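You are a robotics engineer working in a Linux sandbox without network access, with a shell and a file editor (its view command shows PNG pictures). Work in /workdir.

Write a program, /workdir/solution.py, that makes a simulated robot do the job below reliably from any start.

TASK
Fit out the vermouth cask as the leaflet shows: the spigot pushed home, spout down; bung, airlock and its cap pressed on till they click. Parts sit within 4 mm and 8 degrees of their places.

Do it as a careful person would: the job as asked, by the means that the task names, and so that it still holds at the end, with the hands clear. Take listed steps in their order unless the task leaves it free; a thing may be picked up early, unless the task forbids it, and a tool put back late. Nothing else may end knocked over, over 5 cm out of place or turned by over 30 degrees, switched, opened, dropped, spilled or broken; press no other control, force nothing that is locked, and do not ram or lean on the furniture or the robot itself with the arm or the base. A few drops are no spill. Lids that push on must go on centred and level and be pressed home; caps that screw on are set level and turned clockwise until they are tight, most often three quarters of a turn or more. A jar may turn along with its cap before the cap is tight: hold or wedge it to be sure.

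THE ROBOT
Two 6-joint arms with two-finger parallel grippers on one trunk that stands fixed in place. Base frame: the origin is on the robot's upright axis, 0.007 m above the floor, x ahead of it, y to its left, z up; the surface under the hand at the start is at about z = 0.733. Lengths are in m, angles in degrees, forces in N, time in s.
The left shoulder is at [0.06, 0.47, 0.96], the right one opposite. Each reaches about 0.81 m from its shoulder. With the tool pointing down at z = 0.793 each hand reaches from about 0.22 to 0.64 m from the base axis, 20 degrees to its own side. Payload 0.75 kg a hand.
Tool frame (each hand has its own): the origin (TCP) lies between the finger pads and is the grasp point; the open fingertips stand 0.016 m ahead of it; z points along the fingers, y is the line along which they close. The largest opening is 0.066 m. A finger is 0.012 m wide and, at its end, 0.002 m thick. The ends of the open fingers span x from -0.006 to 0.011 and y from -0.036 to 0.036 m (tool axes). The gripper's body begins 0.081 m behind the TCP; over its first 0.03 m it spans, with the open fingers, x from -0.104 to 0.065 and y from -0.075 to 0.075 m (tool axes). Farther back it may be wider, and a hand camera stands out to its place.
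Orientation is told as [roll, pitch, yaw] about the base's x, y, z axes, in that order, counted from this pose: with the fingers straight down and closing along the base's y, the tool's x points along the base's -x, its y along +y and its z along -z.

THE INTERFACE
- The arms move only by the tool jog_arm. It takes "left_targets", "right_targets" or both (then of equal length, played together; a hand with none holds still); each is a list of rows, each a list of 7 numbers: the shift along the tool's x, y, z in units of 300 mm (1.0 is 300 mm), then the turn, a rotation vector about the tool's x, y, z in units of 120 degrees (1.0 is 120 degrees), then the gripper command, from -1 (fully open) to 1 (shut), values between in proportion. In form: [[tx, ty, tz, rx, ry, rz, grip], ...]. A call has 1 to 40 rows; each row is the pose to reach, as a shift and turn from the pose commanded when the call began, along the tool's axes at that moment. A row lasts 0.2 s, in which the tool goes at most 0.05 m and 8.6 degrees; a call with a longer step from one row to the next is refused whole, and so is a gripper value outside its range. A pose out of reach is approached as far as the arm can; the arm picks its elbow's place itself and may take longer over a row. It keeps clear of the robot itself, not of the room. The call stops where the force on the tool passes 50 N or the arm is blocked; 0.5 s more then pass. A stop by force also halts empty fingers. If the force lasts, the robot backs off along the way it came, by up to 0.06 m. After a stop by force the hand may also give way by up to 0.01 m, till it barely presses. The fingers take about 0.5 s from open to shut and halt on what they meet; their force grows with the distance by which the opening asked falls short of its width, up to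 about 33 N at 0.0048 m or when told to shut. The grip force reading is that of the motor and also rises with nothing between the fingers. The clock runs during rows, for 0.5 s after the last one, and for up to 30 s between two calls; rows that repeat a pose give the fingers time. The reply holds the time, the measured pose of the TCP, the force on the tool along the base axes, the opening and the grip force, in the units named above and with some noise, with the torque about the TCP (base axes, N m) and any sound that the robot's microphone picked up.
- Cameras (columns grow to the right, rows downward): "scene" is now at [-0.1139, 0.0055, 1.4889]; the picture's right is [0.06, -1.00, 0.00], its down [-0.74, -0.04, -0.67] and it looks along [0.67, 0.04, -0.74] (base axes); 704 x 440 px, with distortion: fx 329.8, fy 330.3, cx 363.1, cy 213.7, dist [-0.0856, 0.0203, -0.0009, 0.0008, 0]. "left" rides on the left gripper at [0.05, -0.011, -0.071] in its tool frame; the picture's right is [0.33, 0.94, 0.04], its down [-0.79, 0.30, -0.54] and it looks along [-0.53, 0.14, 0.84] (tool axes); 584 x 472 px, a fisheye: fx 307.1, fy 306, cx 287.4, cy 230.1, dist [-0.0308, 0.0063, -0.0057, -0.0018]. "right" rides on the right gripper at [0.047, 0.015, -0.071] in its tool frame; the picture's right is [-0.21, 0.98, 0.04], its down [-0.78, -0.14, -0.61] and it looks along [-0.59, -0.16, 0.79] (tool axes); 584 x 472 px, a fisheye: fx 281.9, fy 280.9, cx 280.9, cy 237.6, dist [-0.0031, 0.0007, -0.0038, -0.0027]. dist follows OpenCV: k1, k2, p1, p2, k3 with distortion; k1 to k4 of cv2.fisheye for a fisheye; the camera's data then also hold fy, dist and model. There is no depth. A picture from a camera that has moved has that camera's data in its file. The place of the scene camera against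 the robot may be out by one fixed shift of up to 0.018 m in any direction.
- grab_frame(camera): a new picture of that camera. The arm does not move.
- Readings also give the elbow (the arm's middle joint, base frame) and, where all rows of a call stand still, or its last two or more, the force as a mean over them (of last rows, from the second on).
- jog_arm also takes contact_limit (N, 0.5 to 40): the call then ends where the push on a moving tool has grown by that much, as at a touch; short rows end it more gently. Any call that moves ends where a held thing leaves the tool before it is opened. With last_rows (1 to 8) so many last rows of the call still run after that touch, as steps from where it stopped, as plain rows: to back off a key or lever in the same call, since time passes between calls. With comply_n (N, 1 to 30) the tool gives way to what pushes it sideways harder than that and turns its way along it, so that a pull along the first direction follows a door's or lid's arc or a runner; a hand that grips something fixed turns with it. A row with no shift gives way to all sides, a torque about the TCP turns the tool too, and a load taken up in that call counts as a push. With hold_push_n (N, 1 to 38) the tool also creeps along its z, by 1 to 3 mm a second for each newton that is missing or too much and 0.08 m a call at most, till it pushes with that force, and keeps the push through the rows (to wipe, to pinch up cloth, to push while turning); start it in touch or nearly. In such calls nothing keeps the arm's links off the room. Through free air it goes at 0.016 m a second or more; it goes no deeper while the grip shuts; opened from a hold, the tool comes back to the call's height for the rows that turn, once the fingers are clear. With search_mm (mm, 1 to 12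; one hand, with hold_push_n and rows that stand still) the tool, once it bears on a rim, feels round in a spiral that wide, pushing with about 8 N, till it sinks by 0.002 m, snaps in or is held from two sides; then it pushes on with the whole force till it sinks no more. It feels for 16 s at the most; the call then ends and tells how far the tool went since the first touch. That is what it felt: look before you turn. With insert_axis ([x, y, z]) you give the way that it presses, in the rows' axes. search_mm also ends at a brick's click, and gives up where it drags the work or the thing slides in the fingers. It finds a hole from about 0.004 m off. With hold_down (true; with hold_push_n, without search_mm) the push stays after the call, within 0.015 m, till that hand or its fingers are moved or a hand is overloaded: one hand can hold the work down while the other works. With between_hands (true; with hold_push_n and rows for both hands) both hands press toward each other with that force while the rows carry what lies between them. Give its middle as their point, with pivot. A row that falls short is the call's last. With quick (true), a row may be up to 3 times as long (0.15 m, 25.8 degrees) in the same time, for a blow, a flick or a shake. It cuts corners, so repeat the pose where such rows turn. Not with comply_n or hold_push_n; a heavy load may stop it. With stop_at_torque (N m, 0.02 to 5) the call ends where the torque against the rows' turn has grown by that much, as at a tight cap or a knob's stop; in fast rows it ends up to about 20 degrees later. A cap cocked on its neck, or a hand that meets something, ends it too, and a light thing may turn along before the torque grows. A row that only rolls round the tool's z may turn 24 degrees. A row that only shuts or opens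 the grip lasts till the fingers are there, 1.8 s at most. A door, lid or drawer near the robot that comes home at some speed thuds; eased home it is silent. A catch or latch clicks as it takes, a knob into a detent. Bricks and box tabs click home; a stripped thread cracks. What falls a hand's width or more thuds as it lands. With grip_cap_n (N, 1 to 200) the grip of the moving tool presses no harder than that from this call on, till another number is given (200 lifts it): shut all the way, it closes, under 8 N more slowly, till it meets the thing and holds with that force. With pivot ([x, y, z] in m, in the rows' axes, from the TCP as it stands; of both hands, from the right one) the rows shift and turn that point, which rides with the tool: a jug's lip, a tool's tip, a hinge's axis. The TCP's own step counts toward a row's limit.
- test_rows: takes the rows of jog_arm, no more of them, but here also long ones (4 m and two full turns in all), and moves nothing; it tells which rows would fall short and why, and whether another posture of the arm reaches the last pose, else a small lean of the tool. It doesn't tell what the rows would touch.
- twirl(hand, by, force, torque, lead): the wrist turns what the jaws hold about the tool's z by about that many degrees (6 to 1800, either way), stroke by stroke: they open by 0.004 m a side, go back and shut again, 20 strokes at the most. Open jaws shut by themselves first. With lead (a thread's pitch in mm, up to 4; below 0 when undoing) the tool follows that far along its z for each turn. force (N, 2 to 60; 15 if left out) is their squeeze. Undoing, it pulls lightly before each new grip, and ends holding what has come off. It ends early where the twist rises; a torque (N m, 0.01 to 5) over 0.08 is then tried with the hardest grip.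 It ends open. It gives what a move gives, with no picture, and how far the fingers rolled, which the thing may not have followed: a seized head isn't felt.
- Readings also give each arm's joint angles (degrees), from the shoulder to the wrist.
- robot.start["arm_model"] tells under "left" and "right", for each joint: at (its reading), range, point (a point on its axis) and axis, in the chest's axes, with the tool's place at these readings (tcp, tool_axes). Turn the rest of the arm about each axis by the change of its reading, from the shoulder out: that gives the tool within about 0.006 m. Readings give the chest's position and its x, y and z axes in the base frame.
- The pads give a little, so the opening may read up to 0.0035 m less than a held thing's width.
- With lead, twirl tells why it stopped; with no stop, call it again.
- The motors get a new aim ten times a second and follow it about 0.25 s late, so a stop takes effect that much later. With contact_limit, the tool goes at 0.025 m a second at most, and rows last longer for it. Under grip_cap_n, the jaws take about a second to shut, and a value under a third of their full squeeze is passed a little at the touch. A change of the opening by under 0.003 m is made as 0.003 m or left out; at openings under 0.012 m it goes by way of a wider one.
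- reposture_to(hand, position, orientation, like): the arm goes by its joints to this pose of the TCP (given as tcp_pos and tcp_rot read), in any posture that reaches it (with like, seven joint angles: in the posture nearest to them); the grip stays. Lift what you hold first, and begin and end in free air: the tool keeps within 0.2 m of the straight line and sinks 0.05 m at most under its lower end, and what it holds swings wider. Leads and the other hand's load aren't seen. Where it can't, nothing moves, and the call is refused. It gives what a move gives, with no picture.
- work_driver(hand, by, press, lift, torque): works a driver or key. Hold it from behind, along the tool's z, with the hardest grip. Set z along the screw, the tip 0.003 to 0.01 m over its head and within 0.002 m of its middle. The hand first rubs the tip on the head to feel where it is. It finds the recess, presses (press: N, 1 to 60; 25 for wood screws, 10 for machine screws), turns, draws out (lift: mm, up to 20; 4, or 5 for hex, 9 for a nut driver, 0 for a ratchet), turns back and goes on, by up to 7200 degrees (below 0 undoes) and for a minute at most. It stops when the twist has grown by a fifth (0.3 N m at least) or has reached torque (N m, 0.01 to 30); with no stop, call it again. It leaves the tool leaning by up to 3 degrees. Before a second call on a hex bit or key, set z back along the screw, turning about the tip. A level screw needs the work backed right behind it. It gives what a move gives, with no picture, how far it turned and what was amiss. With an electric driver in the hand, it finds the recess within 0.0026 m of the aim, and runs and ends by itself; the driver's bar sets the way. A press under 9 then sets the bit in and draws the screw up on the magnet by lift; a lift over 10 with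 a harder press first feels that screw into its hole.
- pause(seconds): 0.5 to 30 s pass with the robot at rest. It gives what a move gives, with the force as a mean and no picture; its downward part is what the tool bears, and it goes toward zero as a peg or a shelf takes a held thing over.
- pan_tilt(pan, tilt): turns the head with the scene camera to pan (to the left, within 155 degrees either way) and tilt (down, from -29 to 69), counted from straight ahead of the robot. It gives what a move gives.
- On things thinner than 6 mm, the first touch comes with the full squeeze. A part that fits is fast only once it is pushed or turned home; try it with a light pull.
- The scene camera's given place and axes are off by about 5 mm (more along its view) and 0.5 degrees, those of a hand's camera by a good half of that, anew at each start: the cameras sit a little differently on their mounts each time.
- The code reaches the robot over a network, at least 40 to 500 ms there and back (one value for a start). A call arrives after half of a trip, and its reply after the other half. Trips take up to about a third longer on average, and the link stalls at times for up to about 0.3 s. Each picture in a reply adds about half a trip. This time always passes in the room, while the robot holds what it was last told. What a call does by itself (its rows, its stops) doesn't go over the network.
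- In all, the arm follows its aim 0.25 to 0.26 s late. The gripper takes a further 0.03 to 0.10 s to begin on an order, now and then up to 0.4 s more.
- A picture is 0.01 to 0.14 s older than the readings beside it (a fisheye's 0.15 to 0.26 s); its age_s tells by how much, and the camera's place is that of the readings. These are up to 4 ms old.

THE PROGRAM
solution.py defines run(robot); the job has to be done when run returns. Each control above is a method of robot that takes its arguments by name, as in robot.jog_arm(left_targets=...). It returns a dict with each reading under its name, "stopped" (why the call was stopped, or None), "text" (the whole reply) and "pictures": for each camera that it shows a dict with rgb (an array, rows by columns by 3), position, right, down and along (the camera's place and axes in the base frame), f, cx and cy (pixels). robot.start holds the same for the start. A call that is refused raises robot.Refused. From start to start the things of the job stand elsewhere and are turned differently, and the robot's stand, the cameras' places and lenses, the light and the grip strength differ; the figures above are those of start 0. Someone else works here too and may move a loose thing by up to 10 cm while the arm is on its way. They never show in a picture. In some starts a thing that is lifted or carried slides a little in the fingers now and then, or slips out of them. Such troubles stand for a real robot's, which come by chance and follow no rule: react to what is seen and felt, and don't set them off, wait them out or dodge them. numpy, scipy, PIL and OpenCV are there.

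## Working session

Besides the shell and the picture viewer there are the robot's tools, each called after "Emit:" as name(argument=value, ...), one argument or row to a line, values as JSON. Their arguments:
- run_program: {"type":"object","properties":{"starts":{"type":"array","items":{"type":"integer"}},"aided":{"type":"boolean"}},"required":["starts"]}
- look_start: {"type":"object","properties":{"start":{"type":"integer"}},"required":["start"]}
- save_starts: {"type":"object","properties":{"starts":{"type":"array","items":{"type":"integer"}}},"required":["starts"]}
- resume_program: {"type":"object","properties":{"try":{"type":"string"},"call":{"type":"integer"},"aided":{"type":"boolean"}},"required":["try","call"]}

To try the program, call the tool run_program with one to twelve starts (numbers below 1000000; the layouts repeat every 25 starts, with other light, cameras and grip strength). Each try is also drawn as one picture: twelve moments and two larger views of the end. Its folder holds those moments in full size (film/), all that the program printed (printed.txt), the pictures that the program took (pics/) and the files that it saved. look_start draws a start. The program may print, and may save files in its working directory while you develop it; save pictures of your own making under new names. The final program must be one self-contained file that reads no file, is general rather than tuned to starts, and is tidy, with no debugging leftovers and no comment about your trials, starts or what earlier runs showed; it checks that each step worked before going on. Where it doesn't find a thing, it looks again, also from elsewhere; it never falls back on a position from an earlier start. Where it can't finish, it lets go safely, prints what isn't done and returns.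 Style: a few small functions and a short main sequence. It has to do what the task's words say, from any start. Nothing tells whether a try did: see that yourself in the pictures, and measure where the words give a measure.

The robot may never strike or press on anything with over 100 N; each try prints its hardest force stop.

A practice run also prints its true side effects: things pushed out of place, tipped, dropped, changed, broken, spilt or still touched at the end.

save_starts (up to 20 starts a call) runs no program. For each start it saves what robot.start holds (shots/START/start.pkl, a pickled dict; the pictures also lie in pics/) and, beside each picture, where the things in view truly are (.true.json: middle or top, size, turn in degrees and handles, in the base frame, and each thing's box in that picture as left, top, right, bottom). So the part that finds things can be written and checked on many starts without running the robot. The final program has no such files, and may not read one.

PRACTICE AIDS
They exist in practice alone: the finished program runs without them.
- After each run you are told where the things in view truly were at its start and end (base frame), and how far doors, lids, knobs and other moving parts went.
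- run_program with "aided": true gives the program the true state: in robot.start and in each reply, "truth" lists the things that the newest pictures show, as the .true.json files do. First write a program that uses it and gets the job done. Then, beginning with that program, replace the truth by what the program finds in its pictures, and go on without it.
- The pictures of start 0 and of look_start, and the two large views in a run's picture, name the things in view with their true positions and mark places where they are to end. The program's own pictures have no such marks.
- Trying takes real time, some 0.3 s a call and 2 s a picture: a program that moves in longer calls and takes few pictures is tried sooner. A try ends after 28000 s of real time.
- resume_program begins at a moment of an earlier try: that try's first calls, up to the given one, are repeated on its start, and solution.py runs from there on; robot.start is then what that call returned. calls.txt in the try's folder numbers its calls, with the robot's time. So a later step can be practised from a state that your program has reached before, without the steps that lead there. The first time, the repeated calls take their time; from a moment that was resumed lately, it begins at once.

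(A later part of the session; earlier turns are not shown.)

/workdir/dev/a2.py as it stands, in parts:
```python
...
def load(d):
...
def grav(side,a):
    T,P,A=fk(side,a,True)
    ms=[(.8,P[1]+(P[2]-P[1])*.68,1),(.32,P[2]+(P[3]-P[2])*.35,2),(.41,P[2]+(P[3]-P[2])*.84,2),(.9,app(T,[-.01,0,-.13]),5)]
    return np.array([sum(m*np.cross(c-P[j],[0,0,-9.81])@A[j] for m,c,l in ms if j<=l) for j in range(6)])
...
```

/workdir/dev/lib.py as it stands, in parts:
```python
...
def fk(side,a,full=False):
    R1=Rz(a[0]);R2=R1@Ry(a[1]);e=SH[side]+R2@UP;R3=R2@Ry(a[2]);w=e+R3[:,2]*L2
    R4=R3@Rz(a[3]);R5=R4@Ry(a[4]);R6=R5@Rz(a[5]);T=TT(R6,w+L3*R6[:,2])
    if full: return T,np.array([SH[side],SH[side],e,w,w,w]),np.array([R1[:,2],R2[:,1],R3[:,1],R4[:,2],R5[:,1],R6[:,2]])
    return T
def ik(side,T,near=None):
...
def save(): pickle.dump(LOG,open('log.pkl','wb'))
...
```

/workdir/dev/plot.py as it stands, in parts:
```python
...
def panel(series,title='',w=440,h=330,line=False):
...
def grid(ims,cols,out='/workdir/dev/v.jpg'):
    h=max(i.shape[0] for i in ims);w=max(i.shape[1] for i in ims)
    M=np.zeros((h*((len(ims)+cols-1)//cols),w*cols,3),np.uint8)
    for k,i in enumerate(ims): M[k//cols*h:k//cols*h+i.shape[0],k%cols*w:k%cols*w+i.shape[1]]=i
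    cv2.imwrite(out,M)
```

```bash
cd /workdir; cat dev/ba.py; cat dev/a3.py; cat dev/a5.py; cat dev/a7.py dev/a8.py dev/mont.py dev/plot.py; cat solution.py
```

```text
from lib import *
import scipy.sparse as sp
from scipy.sparse.csgraph import connected_components
sift=cv2.SIFT_create(contrastThreshold=.02)
def feats(p):
    g=cv2.cvtColor(p['rgb'],cv2.COLOR_RGB2GRAY)
    k,d=sift.detectAndCompute(g,None)
    uv=np.array([x.pt for x in k])-.25
    return uv,np.sqrt(d/d.sum(1,keepdims=True)),unproject(p,uv),np.array([x.size for x in k])
def skew(v):
    S=np.zeros(v.shape[:-1]+(3,3));S[...,0,1]=-v[...,2];S[...,0,2]=v[...,1];S[...,1,2]=-v[...,0];return S-np.swapaxes(S,-1,-2)
def match(F,C,i,j,tol,same):
    S=F[i][1]@F[j][1].T;b=S.argmax(1);r=np.arange(len(b));s1=S[r,b].copy();mut=S.argmax(0)[b]==r;S[r,b]=0;s2=S.max(1)
    m=mut&((1-s1)<.6*(1-s2))&(s1>.9)
    a,b=r[m],b[m]
    u=F[i][2][a]@C[i][:3,:3].T;v=F[j][2][b]@C[j][:3,:3].T;t=unit(C[j][:3,3]-C[i][:3,3]+1e-9)
    e=np.abs((unit(np.cross(t,u))*v).sum(1));m=e<tol
    if same: m&=norm(F[i][0][a]-F[j][0][b],axis=1)>12
    a,b=a[m],b[m]
    if len(a)<10: return a[:0],b[:0]
    if tol>.02:
        x=F[i][2][a];y=F[j][2][b]
        E,m=cv2.findEssentialMat(x[:,:2]/x[:,2:],y[:,:2]/y[:,2:],np.eye(3),cv2.RANSAC,.99,.004)
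        if m is None or m.sum()<9: return a[:0],b[:0]
        m=m.ravel()>0;a,b=a[m],b[m]
    return a,b
def tracks(F,C,sides,tol):
    off=np.cumsum([0]+[len(f[0]) for f in F]);I=[];J=[]
    for i in range(len(F)):
        for j in range(i):
            if C[i][:3,2]@C[j][:3,2]<.2: continue
            a,b=match(F,C,i,j,tol,sides[i]==sides[j]);I+=list(a+off[i]);J+=list(b+off[j])
    n,lab=connected_components(sp.coo_matrix((np.ones(len(I)),(I,J)),shape=(off[-1],)*2),directed=False)
    cam=np.repeat(np.arange(len(F)),np.diff(off));keep=np.bincount(lab)[lab]>=3
    ray=np.concatenate([f[2] for f in F])[keep];cam=cam[keep];pt=np.unique(lab[keep],return_inverse=True)[1]
    return cam,pt,ray
def solve(C0,C,cam,pt,ray,scales):
    C=np.array(C);n=pt.max()+1
    d=np.einsum('nij,nj->ni',C[cam,:3,:3],ray);Pm=np.eye(3)-d[:,:,None]*d[:,None,:]
    A=np.zeros((n,3,3));b=np.zeros((n,3));np.add.at(A,pt,Pm+1e-3*np.eye(3));np.add.at(b,pt,np.einsum('nij,nj->ni',Pm,C[cam,:3,3])+1e-3*(C[cam,:3,3]+d*1.5))
    X=np.linalg.solve(A,b[...,None])[...,0]
    for sc in scales:
        d=np.einsum('nij,nj->ni',C[cam,:3,:3],ray);v=X[pt]-C[cam,:3,3];L=norm(v,axis=1);u=v/L[:,None];r=u-d;e=norm(r,axis=1)
        w=1/(1+(e/sc)**2)/.0015
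        Jx=(np.eye(3)-u[:,:,None]*u[:,None,:])/L[:,None,None]*w[:,None,None];Jc=np.concatenate([-Jx,skew(d)*w[:,None,None]],2)
        ar=np.arange(len(pt)+1);Jp=sp.bsr_matrix((Jx,pt,ar),shape=(3*len(pt),3*n)).tocsr();Jq=sp.bsr_matrix((Jc,cam,ar),shape=(3*len(pt),6*len(C))).tocsr();rr=(r*w[:,None]).ravel()
        A=np.zeros((n,3,3));np.add.at(A,pt,np.swapaxes(Jx,1,2)@Jx+np.eye(3)*(30/L**2)[:,None,None]);Ai=sp.bsr_matrix((inv(A),np.arange(n),np.arange(n+1))).tocsr()
        B=Jq.T@Jp;pw=np.tile([1/.03**2]*3+[1/.2**2]*3,len(C));dev=np.array([[*(c[:3,3]-c0[:3,3]),*logR(c[:3,:3]@c0[:3,:3].T)] for c,c0 in zip(C,C0)])
        H=(Jq.T@Jq-B@Ai@B.T).toarray();g=Jq.T@rr-B@(Ai@(Jp.T@rr))+pw*dev.ravel()
        dq=-np.linalg.solve(H+np.diag(pw),g);X-=(Ai@(Jp.T@rr+B.T@dq)).reshape(-1,3)
        for c,q in zip(C,dq.reshape(-1,6)): c[:3,3]+=q[:3];c[:3,:3]=rv(q[3:])@c[:3,:3]
    print('obs',len(e),'pts',n,'med px',np.median(e)*300,'inl',(e<.004).mean())
    return C,X,np.bincount(cam[e<.004],minlength=len(C)),H
def run(d):
    V=[v for v in pickle.load(open(d+'/log.pkl','rb')) if v['kind']=='pic']
    F=[feats(v['pic']) for v in V];C0=[camT(v['pic']) for v in V];S=[v['side'] for v in V]
    C,X,n,H=solve(C0,C0,*tracks(F,C0,S,.15),[.1]*4+[.03]*4+[.01]*5+[.004]*8)
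    C,X,n,H=solve(C0,C,*tracks(F,C,S,.006),[.01]*4+[.003]*15)
    pickle.dump((C,X,n,H),open(d+'/ba.pkl','wb'))
    return V,C0,C,n
if __name__=='__main__':
    import sys
    for d in sys.argv[1:]:
        V,C0,C,n=run(d);print(n)
from ba import *
from a2 import load,grav,X6
import sys,os
NP=36
def campose(v,x):
    x=x[:NP] if v['side']=='left' else x[NP:]
    T=fk(v['side'],v['q']+x[:6]+x[12:18]*v['g']+x[24:30]*v['dir']+x[30:36]*np.tanh(v['g']/.05));S=TT(p=SH[v['side']])
    return S@X6(x[18:24])@inv(S)@T@v['M']@X6(x[6:12])
def solve2(V,sig,cam,pt,ray,scales,x=None):
    n=pt.max()+1;X=None
    if x is None:x=np.zeros(2*NP)
    for it,sc in enumerate(scales):
        C=np.array([campose(v,x) for v in V])
        if it%6==0:
            G=np.zeros((len(V),6,2*NP))
            for i,v in enumerate(V):
                for k in (range(NP) if v['side']=='left' else range(NP,2*NP)):
                    c=campose(v,x+np.eye(2*NP)[k]*1e-5);G[i,:,k]=np.r_[c[:3,3]-C[i,:3,3],logR(c[:3,:3]@C[i,:3,:3].T)]/1e-5
            G=G.reshape(-1,2*NP)
        d=np.einsum('nij,nj->ni',C[cam,:3,:3],ray)
        if it in(0,4,8):
            Pm=np.eye(3)-d[:,:,None]*d[:,None,:]
            A=np.zeros((n,3,3));b=np.zeros((n,3));np.add.at(A,pt,Pm+1e-4*np.eye(3));np.add.at(b,pt,np.einsum('nij,nj->ni',Pm,C[cam,:3,3])+1e-4*(C[cam,:3,3]+d*1.5))
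            X=np.linalg.solve(A,b[...,None])[...,0]
        v=X[pt]-C[cam,:3,3];L=norm(v,axis=1);u=v/L[:,None];r=u-d;e=norm(r,axis=1)
        w=1/(1+(e/sc)**2)/.0015
        Jx=(np.eye(3)-u[:,:,None]*u[:,None,:])/L[:,None,None]*w[:,None,None];Jc=np.concatenate([-Jx,skew(d)*w[:,None,None]],2)
        ar=np.arange(len(pt)+1);Jp=sp.bsr_matrix((Jx,pt,ar),shape=(3*len(pt),3*n)).tocsr();Jq=sp.bsr_matrix((Jc,cam,ar),shape=(3*len(pt),6*len(C))).tocsr();rr=(r*w[:,None]).ravel()
        A=np.zeros((n,3,3));np.add.at(A,pt,np.swapaxes(Jx,1,2)@Jx+np.eye(3)*(3/L**2)[:,None,None]);Ai=sp.bsr_matrix((inv(A),np.arange(n),np.arange(n+1))).tocsr()
        B=Jq.T@Jp;H=G.T@(Jq.T@Jq-B@Ai@B.T).toarray()@G+np.diag(sig**-2.);g=G.T@(Jq.T@rr-B@(Ai@(Jp.T@rr)))+x/sig**2
        dx=-np.linalg.solve(H,g);x=x+dx;X-=(Ai@(Jp.T@rr+B.T@(G@dx))).reshape(-1,3)
    print('med px %.4f cost %.1f'%(np.median(e)*300,np.sum(e**2/(e**2+.003**2))))
    return x,np.sqrt(np.diag(inv(H))),C,X
if __name__=='__main__':
  for d in sys.argv[1:]:
    V=load(d)
    for v in V:v['g']=grav(v['side'],v['q'])
    if not os.path.exists(d+'/tr.pkl'): pickle.dump(tracks([feats(v['pic']) for v in V],[v['C'] for v in V],[v['side'] for v in V],.005),open(d+'/tr.pkl','wb'))
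    tr=pickle.load(open(d+'/tr.pkl','rb'));print(d)
    for use in([0,0,0,0],[1,0,0,0],[1,1,0,0],[1,0,1,1]):
        sig=np.tile(np.r_[[.5*D]*3,[3*D]*3,[.003]*3,[.5*D]*3,[use[0]*.3*D]*6,[use[1]*.005]*3,[use[1]*D]*3,[use[2]*.2*D]*6,0,0,0,[use[3]*.2*D]*3]+1e-8,2)
        x,sd,C,X=solve2(V,sig,*tr,[.1]*3+[.03]*3+[.01]*4+[.003]*8)
        if use==[1,0,0,0]: pickle.dump((C,X,x),open(d+'/ba2.pkl','wb'))
        for y in(x[:NP],x[NP:]): print(use,'off',np.round(y[:6]/D,2),'m',np.round(y[6:9]*1e3,1),np.round(y[9:12]/D,2),*(['c',np.round(y[13:17]/D,2)] if use[0] else []),*(['B',np.round(y[18:21]*1e3,1),np.round(y[21:24]/D,2)] if use[1] else []),*(['b',np.round(y[24:30]/D,3),np.round(y[33:]/D,2)] if use[2] else []))
from a3 import *
def load2(d):
    V=[v for v in pickle.load(open(d+'/log.pkl','rb')) if v['kind']=='pic']
    for s in('left','right'):
        Ms=[inv(v['T'])@camT(v['pic']) for v in V if v['side']==s];M=TT(Rot.from_matrix([m[:3,:3] for m in Ms]).mean().as_matrix(),np.median([m[:3,3] for m in Ms],0))
        for v in V:
            if v['side']==s: v['M']=M;v['q']=ik(s,camT(v['pic'])@inv(M),v['a']);v['dir']=np.zeros(6);v['g']=grav(s,v['q'])
    return V
if __name__=='__main__':
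  for d in sys.argv[1:]:
    V=load2(d);F=[feats(v['pic']) for v in V];S=[v['side'] for v in V]
    print([v['tag'] for v in V][16:])
    sig=np.tile(np.r_[[.5*D]*3,[3*D]*3,[.003]*3,[.5*D]*3,[0]*24]+1e-8,2)
    x,sd,C,X=solve2(V[:16],sig,*tracks(F[:16],[camT(v['pic']) for v in V],S,.15),[.1]*3+[.03]*3+[.01]*4+[.003]*8)
    def pr():
        for y in(x[:NP],x[NP:],sd): print('off',np.round(y[:6]/D,2),'m',np.round(y[6:9]*1e3,1),np.round(y[9:12]/D,2))
    pr()
    tr=tracks(F,[campose(v,x) for v in V],S,.006)
    x,sd,C,X=solve2(V,sig,*tr,[.01]*4+[.003]*10,x);pr()
    for v,c in zip(V,C):v['C']=c;v['x']=x
    pickle.dump(V,open(d+'/V.pkl','wb'))
from lib import *
from plot import *
def crop(v,c,half=.04,n=240,up=(0,0,1)):
    C=v['C'];z=unit(c-C[:3,3]);x=unit(np.cross(z,up));y=np.cross(z,x);g=np.linspace(-half,half,n)
    P=c+g[None,:,None]*x+g[:,None,None]*y
    uv=project(v['pic'],app(inv(C),P)).astype(np.float32)
    return cv2.remap(v['pic']['rgb'],uv,None,cv2.INTER_CUBIC)[...,::-1].copy()
if __name__=='__main__':
  ims=[]
  VV=sum([pickle.load(open(f'runs/009_start{s}/V.pkl','rb')) for s in(8,17,20)],[])
  for n in('wooden spigot','spigot handle','copper drip cup','airlock float','bored bung','airlock body','airlock cap'):
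    L=[]
    for v in VV:
        t=[t for t in v['truth'] if t['name']==n]
        if v['tag']==n and t:
            c=np.array(t[0]['centre']);L.append((unit(c-v['C'][:3,3])[2],crop(v,c,max(t[0]['size'])*.62)))
    L.sort(key=lambda l:l[0]);ims+=[L[int(k)][1] for k in np.linspace(0,1,7)**.7*(len(L)-1)]
  grid(ims,7)
from lib import *
from plot import *
def ortho(v,o,ex,ey,xr,yr,res,step=10):
    gx=np.arange(xr[0],xr[1],res);gy=np.arange(yr[1],yr[0],-res)
    P=o+(gx[None,:,None]*ex+gy[:,None,None]*ey)/1e3
    im=cv2.remap(v['pic']['rgb'],project(v['pic'],app(inv(v['C']),P)).astype(np.float32),None,cv2.INTER_CUBIC)[...,::-1]
    im=(255*(im/255.)**.7).astype(np.uint8).copy();ov=im.copy()
    for x in range(-400,400,step):
        u=int(round((x-xr[0])/res));cv2.line(ov,(u,0),(u,9999),(255,255,0));w=int(round((yr[1]-x)/res));cv2.line(ov,(0,w),(9999,w),(255,255,0))
    im=cv2.addWeighted(im,.75,ov,.25,0)
    for x in range(-400,400,step*2):
        u=int(round((x-xr[0])/res));cv2.putText(im,str(x),(u-10,12),0,.35,(0,255,0));w=int(round((yr[1]-x)/res));cv2.putText(im,str(x),(0,w+4),0,.35,(0,255,0))
    return im
if __name__=='__main__':
    V=pickle.load(open('runs/008_start20/V.pkl','rb'));k=1.048;R=Rz(-4*D)*k;o=np.array([.393,.057,.734])
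    X,Y,Z=R.T
    ims=[ortho(V[25],o,X,Z,(-150,160),(-10,210),.4),ortho(V[22],o+Z*.196,X,Y,(-150,160),(-100,100),.4),ortho(V[0],o+Z*.01,X,Y,(-150,160),(-100,100),.4),ortho(V[21],o-X*.036,Y,Z,(-150,160),(-10,210),.4)]
    grid(ims,2)
    ims=[]
    for v in V[-6:]:
        T=fk('right',v['other']+v['x'][36:42]);d=(v['C'][:3,3]-T[:3,3])@T[:3,:3];print(d)
        ims.append(ortho(v,T[:3,3],T[:3,int(abs(d[0])>abs(d[1]))],-T[:3,2],(-120,120),(-30,260),.5))
    grid([ims[i] for i in(0,2,4,5)],4,'dev/v2.jpg')
import sys,cv2,numpy as np
# usage: mont.py out cols scale rot180 files...
out,cols,sc,rot=sys.argv[1],int(sys.argv[2]),float(sys.argv[3]),int(sys.argv[4])
ims=[]
for f in sys.argv[5:]:
    im=cv2.imread(f)
    if rot: im=im[::-1,::-1].copy()
    im=cv2.resize(im,None,fx=sc,fy=sc,interpolation=cv2.INTER_CUBIC if sc>1 else cv2.INTER_AREA)
    cv2.putText(im,f.split('/')[-1][:-4],(3,14),0,.5,(0,255,0),1)
    ims.append(im)
h=max(i.shape[0] for i in ims);w=max(i.shape[1] for i in ims)
M=np.zeros((h*((len(ims)+cols-1)//cols),w*cols,3),np.uint8)
for k,i in enumerate(ims): M[k//cols*h:k//cols*h+i.shape[0],k%cols*w:k%cols*w+i.shape[1]]=i
cv2.imwrite(out,M)
import cv2,numpy as np
COL=[(255,0,0),(0,0,255),(0,160,0),(200,0,200),(0,160,200),(0,0,0),(200,200,0)]
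def panel(series,title='',w=440,h=330,line=False):
    im=np.full((h,w,3),255,np.uint8);X=np.concatenate([s[0] for s in series]);Y=np.concatenate([s[1] for s in series])
    x0,x1,y0,y1=X.min(),X.max()+1e-9,Y.min(),Y.max()+1e-9
    f=lambda x,y:(int(50+(x-x0)/(x1-x0)*(w-65)),int(h-25-(y-y0)/(y1-y0)*(h-45)))
    for k in np.linspace(0,1,5):
        x=x0+k*(x1-x0);y=y0+k*(y1-y0);cv2.line(im,f(x,y0),f(x,y1),(220,)*3);cv2.line(im,f(x0,y),f(x1,y),(220,)*3)
        cv2.putText(im,'%.3g'%x,(f(x,y0)[0]-20,h-8),0,.4,(0,0,0));cv2.putText(im,'%.3g'%y,(0,f(x0,y)[1]+4),0,.4,(0,0,0))
    for k,(xs,ys) in enumerate(series):
        for x,y in zip(xs,ys): cv2.circle(im,f(x,y),2,COL[k%7],-1)
        if line: cv2.polylines(im,[np.array([f(x,y) for x,y in zip(xs,ys)])],False,COL[k%7])
    cv2.putText(im,title,(60,14),0,.5,(0,0,0));return im
def grid(ims,cols,out='/workdir/dev/v.jpg'):
    h=max(i.shape[0] for i in ims);w=max(i.shape[1] for i in ims)
    M=np.zeros((h*((len(ims)+cols-1)//cols),w*cols,3),np.uint8)
    for k,i in enumerate(ims): M[k//cols*h:k//cols*h+i.shape[0],k%cols*w:k%cols*w+i.shape[1]]=i
    cv2.imwrite(out,M)
import sys;sys.path.insert(0,'/workdir/dev')
from lib import *
SURVEY=[((.22,.06,1.03),(0,0,0)),((.25,.12,1.05),(-20,15,70)),((.24,.30,1.06),(0,15,-20)),((.42,.12,1.08),(-10,0,50)),((.52,.26,1.08),(0,0,-75)),((.5,.42,1.08),(15,-15,-150)),((.36,.5,1.08),(-15,-25,-100)),((.28,.5,1.07),(25,15,-10))]
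def mirror(s,p,r):
    g=1 if s=='left' else -1
    return TT(rv(np.array([r[0]*g,r[1],0])*D)@Rz(r[2]*g*D)@R0,np.array(p)*[1,g,1])
def run(robot):
    A={s:Arm(robot,s) for s in('left','right')}
    LOG.append(dict(kind='start',r=robot.start))
    for s,arm in A.items():
        arm.sync(arm.T);arm.joint(ik(s,mirror(s,*SURVEY[2])))
    for s,arm in A.items():
        for v in SURVEY:
            a=ik(s,mirror(s,*v));assert ok(a),v
            arm.joint(a,hold=3);arm.look('survey')
    save()
```

View /workdir/start0/pics/000_scene.png

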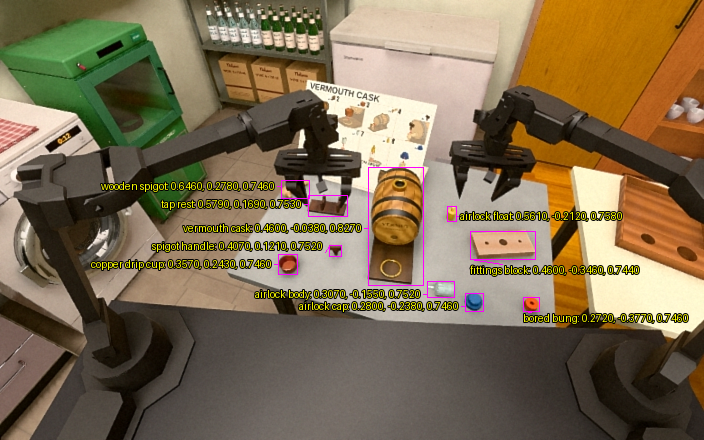

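```bash
cd /workdir; python3 dev/mont.py dev/v.jpg 2 1.3 1 runs/004_start0/pics/{003,006,008,010}_left.png; (nohup python3 dev/a5.py runs/010_start* runs/011_start{113,114,115,118,119,121,122,123,124} > /tmp/a5.log 2>&1 &) ; ls runs
```

```text
002_start1
004_start0
005_start0
005_start10
005_start20
006_start20
006_start23
007_start23
008_start13
008_start20
008_start8
009_start17
009_start20
009_start8
010_start100
010_start101
010_start102
010_start103
010_start104
010_start105
010_start106
010_start107
010_start109
010_start110
010_start111
010_start112
011_start113
011_start114
011_start115
011_start118
011_start119
011_start121
011_start122
011_start123
011_start124
```

View /workdir/dev/v.jpg

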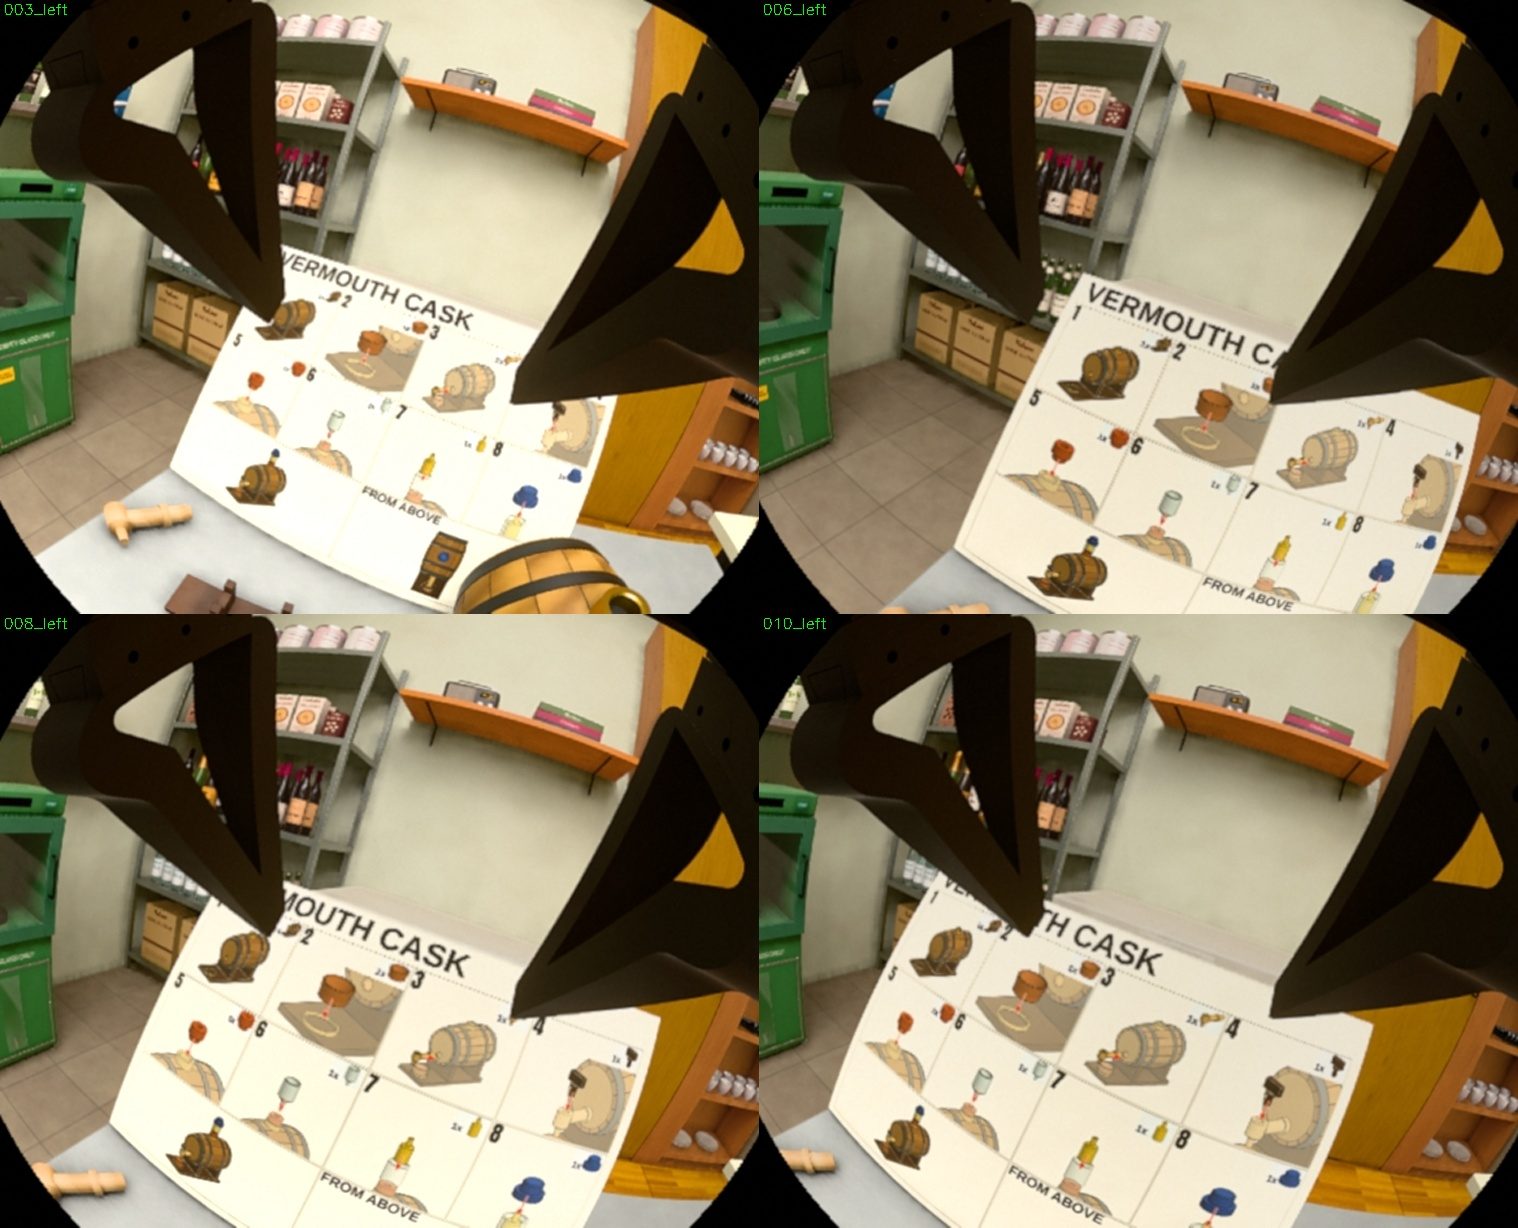

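```bash
cd /workdir; python3 -c "
import cv2,numpy as np
a=cv2.imread('runs/004_start0/pics/010_left.png')[::-1,::-1];b=cv2.imread('runs/004_start0/pics/003_left.png')[::-1,::-1];c=cv2.imread('runs/004_start0/pics/006_left.png')[::-1,::-1]
f=lambda im,x,y,h=45:cv2.resize(im[y-h:y+h,x-h:x+h],(400,400),interpolation=cv2.INTER_CUBIC)
cv2.imwrite('dev/v.jpg',np.hstack([f(a,412,365),f(a,310,360),f(b,338,427),f(c,240,427)]))
"; cat shots/0/pics/*scene*.true.json | python3 -c "
import json,sys
d=json.load(sys.stdin);print(d if not isinstance(d,list) else d[:3])" | cut -c1-1500
```

```text
{'time_s': 0.0, 'things': [{'name': 'vermouth cask', 'centre': [0.46, -0.038, 0.827], 'size': [0.137, 0.265, 0.187], 'yaw': -94.0, 'tilt': 0, 'foot_top_z': [0.733, 0.92], 'box': [368, 167, 423, 285]}, {'name': 'wooden spigot', 'centre': [0.646, 0.278, 0.746], 'size': [0.026, 0.093, 0.042], 'yaw': -48.0, 'tilt': 90, 'foot_top_z': [0.732, 0.759], 'box': [281, 180, 309, 198]}, {'name': 'spigot handle', 'centre': [0.407, 0.121, 0.752], 'size': [0.032, 0.017, 0.038], 'yaw': -90.0, 'tilt': 0, 'foot_top_z': [0.733, 0.772], 'box': [329, 245, 341, 256]}, {'name': 'copper drip cup', 'centre': [0.357, 0.243, 0.746], 'size': [0.05, 0.05, 0.025], 'yaw': 59.0, 'tilt': 0, 'foot_top_z': [0.733, 0.759], 'box': [278, 254, 297, 274]}, {'name': 'airlock float', 'centre': [0.561, -0.212, 0.758], 'size': [0.024, 0.024, 0.049], 'yaw': -90.0, 'tilt': 0, 'foot_top_z': [0.733, 0.782], 'box': [447, 206, 456, 221]}, {'name': 'bored bung', 'centre': [0.272, -0.377, 0.746], 'size': [0.032, 0.032, 0.025], 'yaw': -157.0, 'tilt': 0, 'foot_top_z': [0.733, 0.758], 'box': [523, 297, 539, 311]}, {'name': 'airlock body', 'centre': [0.307, -0.155, 0.752], 'size': [0.036, 0.036, 0.063], 'yaw': 87.0, 'tilt': 90, 'foot_top_z': [0.733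, 0.77], 'box': [427, 281, 454, 297]}, {'name': 'airlock cap', 'centre': [0.28, -0.238, 0.746], 'size': [0.043, 0.043, 0.025], 'yaw': 161.0, 'tilt': 0, 'foot_top_z': [0.733, 0.758], 'box': [465, 293, 483, 311]}, {'name': 'fittings block', 'centre': [0.46, -0.346, 0.744], 'size': [0.162, 0
```

View /workdir/dev/v.jpg

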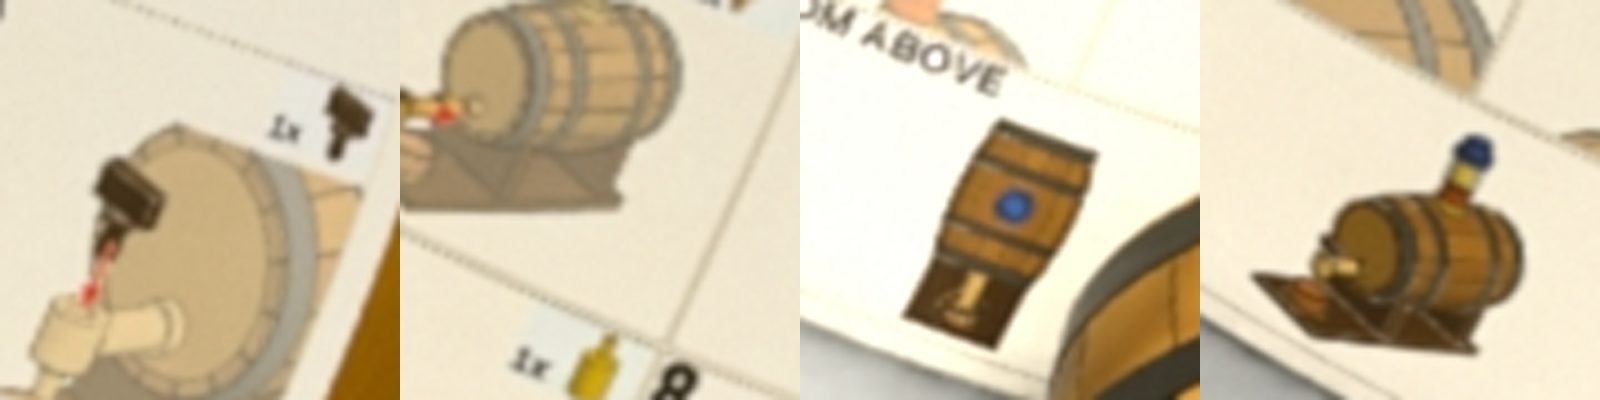

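```bash
cd /workdir; cat > dev/b1.py <<'E'
from lib import *
from plot import *
import glob
ims=[]
for d in ['runs/005_start0','runs/007_start23','runs/006_start20']:
    L=[v for v in pickle.load(open(d+'/log.pkl','rb')) if v['kind']=='move' and not v['r']['stopped']]
    E=[];TA=[]
    for v in L:
        s=v['side'];r=v['r'];qc=ik(s,v['cmd'],v['a']);q=ik(s,v['T'],v['a'])
        if qc is None or q is None or abs(qc-q).max()>5*D: continue
        T,P,A=fk(s,q,True);F=np.array(r.get(s+'_mean force',r[s+'_ft_force']));M=np.array(r[s+'_wrist_torque'])
        TA.append(np.cross(A,T[:3,3]-P)@F+A@M);E.append(qc-q)
    E=np.array(E);TA=np.array(TA)
    print(d,len(E),[round(-np.polyfit(E[:,j],TA[:,j],1)[0],1) for j in range(6)])
    ims+=[panel([(E[:,j]/D,TA[:,j])],'j%d'%(j+1),270,220) for j in range(6)]
grid(ims,6)
E
python3 dev/b1.py; cat /tmp/a5.log | grep -c med
```

```text
runs/005_start0 56 [np.float64(23.4), np.float64(-32.4), np.float64(493.0), np.float64(9.7), np.float64(15.8), np.float64(1.5)]
runs/007_start23 37 [np.float64(44.3), np.float64(25.0), np.float64(430.9), np.float64(9.1), np.float64(9.9), np.float64(1.4)]
runs/006_start20 183 [np.float64(39.8), np.float64(44.3), np.float64(260.6), np.float64(34.9), np.float64(20.7), np.float64(3.0)]
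42
```

View /workdir/dev/v.jpg

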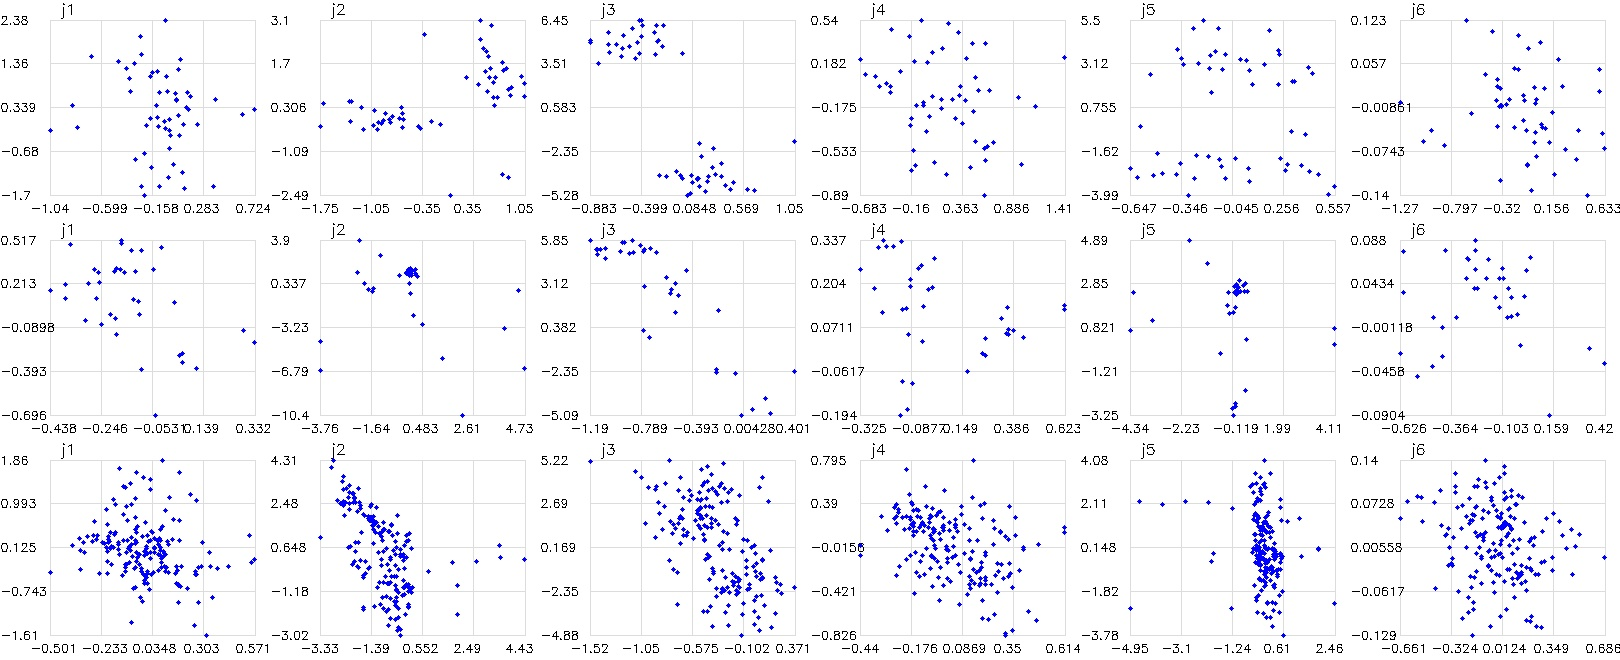

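```bash
cd /workdir; cat > dev/layouts.py <<'E'
from lib import *
import glob,os
out={}
for f in sorted(glob.glob('runs/0*_start*/V.pkl')):
    s=int(f.split('start')[1].split('/')[0]);V=pickle.load(open(f,'rb'));T={}
    for v in V[:16]:
        for t in v['truth'] or []: T.setdefault(t['name'],t)
    out[s%25]=dict(dir=os.path.dirname(f),truth=T,x=V[0]['x'],M={v['side']:v['M'] for v in V})
pickle.dump(out,open('dev/layouts.pkl','wb'))
N=['vermouth cask','wooden spigot','spigot handle','copper drip cup','bored bung','airlock body','airlock float','airlock cap']
for s in sorted(out):
    T=out[s]['truth'];print('%2d'%s,' '.join('%s(%2d,%3d%s)'%(n.split()[-1][:3],T[n]['centre'][0]*100,T[n]['centre'][1]*100,',%4d'%T[n]['yaw'] if n in(N[0],N[1],N[5]) else '') if n in T else '-' for n in N))
E
python3 dev/layouts.py; grep med /tmp/a5.log | awk '{printf "%s ",$3}'; tail -3 runs/010_start100/calls.txt | cut -c1-200
```

```text
 0 cas(46, -3, -94) spi(64, 28, -44) han(40, 12) cup(35, 24) bun(27,-37) bod(30,-15,  87) flo(56,-21) cap(28,-23)
 1 cas(39,  1,-103) spi(39, 30, -15) han(34, 23) cup(21,-34) bun(23, -6) bod(51,-17, -89) flo(23,-22) cap(50, 18)
 2 cas(36, 10, -80) spi(36, 46, -49) han(51,-10) cup(31,-18) bun(28, -8) bod(51,-25,  -5) flo(64,-16) cap(29, 29)
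 3 cas(45, 18,-109) spi(43, 37,  56) han(25, -2) cup(60, 34) bun(44,-26) bod(48,  3, 131) flo(36,  2) cap(34,-15)
 4 cas(33, 12,-103) spi(26, 38,-177) han(59, -8) cup(31,-15) bun(47,-24) bod(32,-26,  21) flo(26, -4) cap(22, 31)
 5 cas(34,  9, -81) spi(38, 25,  21) han(55, -6) cup(23, 37) bun(44,-21) bod(22,-15, 104) flo(29, -2) cap(37,-15)
 6 cas(37, 10, -87) spi(44, 38,  78) han(27,-22) cup(32, -4) bun(53,-10) bod(42,-25,-130) flo(56,-17) cap(31, 24)
 7 cas(34, 11, -98) spi(29, 34,  74) han(38,-24) cup(25, 36) bun(22,-21) bod(42, -2, -42) flo(34,-28) cap(32,-14)
 8 cas(40, 20, -91) spi(51, 48, -36) han(28, -9) cup(32, 41) bun(43,-20) bod(59,  2,  49) flo(37,  6) cap(36,-21)
 9 cas(44, 15,-105) spi(54, 28,-119) han(24,-20) cup(33, 41) bun(39,  0) bod(23, -6, 121) flo(33,  0) cap(54,  1)
10 cas(49,  9, -89) spi(48, 36, -82) han(31,-22) cup(50, 26) bun(33,-12) bod(24,-21,  66) flo(41,-10) cap(65,-17)
11 cas(39, 13, -70) spi(40, 28,-158) han(47, -4) cup(23, 40) bun(61,-17) bod(61, 16, 126) flo(36, -5) cap(40,-21)
12 cas(38,  4, -79) spi(44, 28,  44) han(27,-22) cup(28, 32) bun(54,-10) bod(33, -9,-179) flo(34,-21) cap(52,-33)
13 cas(42, 18, -95) spi(49, 35,  78) han(55,-17) cup(25, 43) bun(44,  1) bod(45, -6, 125) flo(61, 11) cap(33,  2)
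14 cas(34,  4, 180) spi(38, 34, 165) han(32,-23) cup(27, 30) bun(20,-27) bod(49, -1, -50) flo(61, -6) cap(29,-30)
15 cas(40, 20, -72) spi(34, 34, -46) han(41,  9) cup(28, 45) bun(48,-16) bod(29, -4, 174) flo(63, -8) cap(38,-12)
17 cas(41,  5, -79) spi(56, 24, -49) han(43,-20) cup(30, 21) bun(34,-21) bod(31, -8,  45) flo(39,-29) cap(49, -6)
18 cas(39,  0,-105) spi(57, 15,-113) han(32,-20) cup(30, 17) bun(19,-17) bod(37,-38, 126) flo(42,-11) cap(26,-29)
19 cas(35,  2, -82) spi(45, 14,-154) han(28,-14) cup(25, 19) bun(33,-19) bod(31,-25,-157) flo(34, -8) cap(46,-30)
20 cas(39,  5, -94) spi(32, 31, 116) han(52,-13) cup(33,-21) bun(35,-29) bod(29,-11,-142) flo(37,-10) cap(52, 21)
21 cas(34, 17, -88) spi(36, 50,   5) han(57,-20) cup(45, 31) bun(33,  4) bod(25,-14, -38) flo(37,-18) cap(59,  7)
22 cas(48, 10, -87) spi(63, 43, -69) han(46,  0) cup(43, -8) bun(50,-27) bod(35, -9,-100) flo(35, -2) cap(38, 32)
23 cas(46,  5, -91) spi(58, 20, -23) han(44,-11) cup(50, -7) bun(38,-17) bod(63, -8, 133) flo(37,-32) cap(33, 17)
24 cas(40,  5,-102) spi(38, 14, 162) han(31,-12) cup(51, 23) bun(45, -6) bod(29,-28, -72) flo(37,-10) cap(40,-30)
0.2466 0.2179 0.2170 0.2163 0.2194 0.2171 0.2254 0.2229 0.2345 0.2276 0.2768 0.2648 0.2316 0.2306 0.2180 0.2193 0.2443 0.2291 0.2032 0.2213 0.2052 0.1935 0.2243 0.2289 0.2524 0.2378 0.2349 0.2431 0.2308 0.2163 0.2304 0.2126 0.2085 0.2081 0.2637 0.2714 0.2277 0.2202 0.1976 0.1931 0.2256 0.2288 34 60.9 s grab_frame
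35 65.4 s jog_arm
36 65.5 s grab_frame
```

```bash
cd /workdir; grep -n "def grav" -A6 dev/a2.py; cat > dev/b2.py <<'E'
from lib import *
from plot import *
from a2 import grav
import glob
R=[]
for i,d in enumerate(sorted(glob.glob('runs/01[01]_start*')+glob.glob('runs/00[89]_start*'))):
    L=[v for v in pickle.load(open(d+'/log.pkl','rb')) if v['kind']=='move'];last={}
    for v in L:
        s=v['side'];qc=ik(s,v['cmd'],v['a']);q=ik(s,v['T'],v['a'])
        if s in last and qc is not None and abs(qc-q).max()<4*D: R.append(np.r_[i,qc-q,q-last[s],grav(s,q),q])
        last[s]=q
R=np.array(R);np.save('dev/lag.npy',R);ims=[]
for x in(0,1):
  for j in range(6):
    X=R[:,13+j] if x==0 else R[:,0]
    ims.append(panel([(X[m],R[m,1+j]/D) for m in(R[:,7+j]>3*D,R[:,7+j]<-3*D)],'j%d'%(j+1),270,260))
grid(ims,6)
E
python3 dev/b2.py
```

```text
14:def grav(side,a):
15-    T,P,A=fk(side,a,True)
16-    ms=[(.8,P[1]+(P[2]-P[1])*.68,1),(.32,P[2]+(P[3]-P[2])*.35,2),(.41,P[2]+(P[3]-P[2])*.84,2),(.9,app(T,[-.01,0,-.13]),5)]
17-    return np.array([sum(m*np.cross(c-P[j],[0,0,-9.81])@A[j] for m,c,l in ms if j<=l) for j in range(6)])
18-def X6(x): return TT(rv(x[3:]),x[:3])
19-if __name__=='__main__':
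20-  for d in sys.argv[1:]:
```

View /workdir/dev/v.jpg

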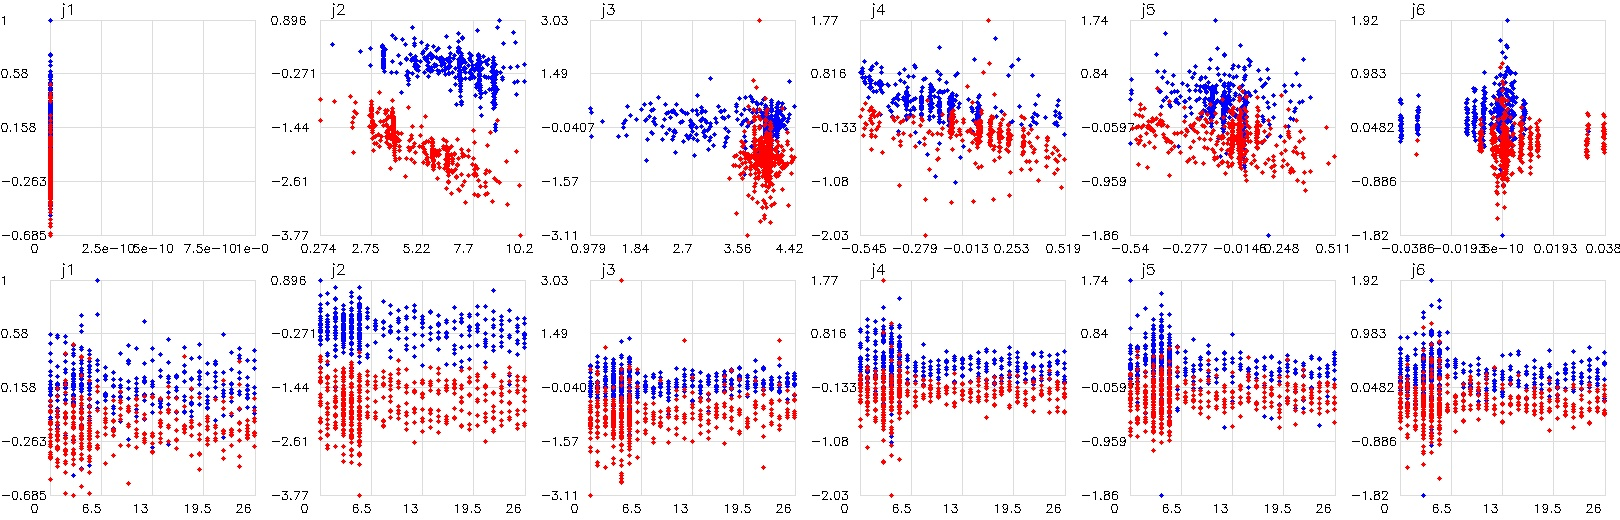

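```bash
cd /workdir; cat > dev/b3.py <<'E'
from lib import *
from plot import *
R=np.load('dev/lag.npy');ims=[]
for i in(1,4):
  r=R[R[:,0]==i]
  for j in range(6): ims.append(panel([(np.arange(len(r)),r[:,1+j]/D)],'j%d'%(j+1),270,220,line=True))
for j in range(6): ims.append(panel([(R[:,7+j]/D,R[:,1+j]/D)],'vs move j%d'%(j+1),270,220))
grid(ims,6)
E
python3 dev/b3.py; grep -n "joint(\|line(\|sync(" dev/closeup_run.py | cut -c1-160
```

```text
18:        arm.sync(arm.T);arm.joint(ik(s,mirror(s,*SURVEY[2])))
22:            arm.joint(a,hold=4);arm.look('survey')
46:                    arm.joint(b,hold=0);arm.joint(a,hold=4);arm.look(n);arm.joint(b,hold=0);arm.sync(U);break
47:        arm.joint(ik(s,mirror(s,*SURVEY[-1])))
48:    A['left'].joint(ik('left',TT(Rz(-np.pi/2)@Ry(-60*D)@R0,[.3,.08,1.19])),hold=4)
50:        A['right'].joint(ik('right',TT(Rz(yaw*D)@R0,[.3,-.1,1.05])),hold=4,g=g);A['left'].look('hand');LOG[-1]['other']=A['right'].a
```

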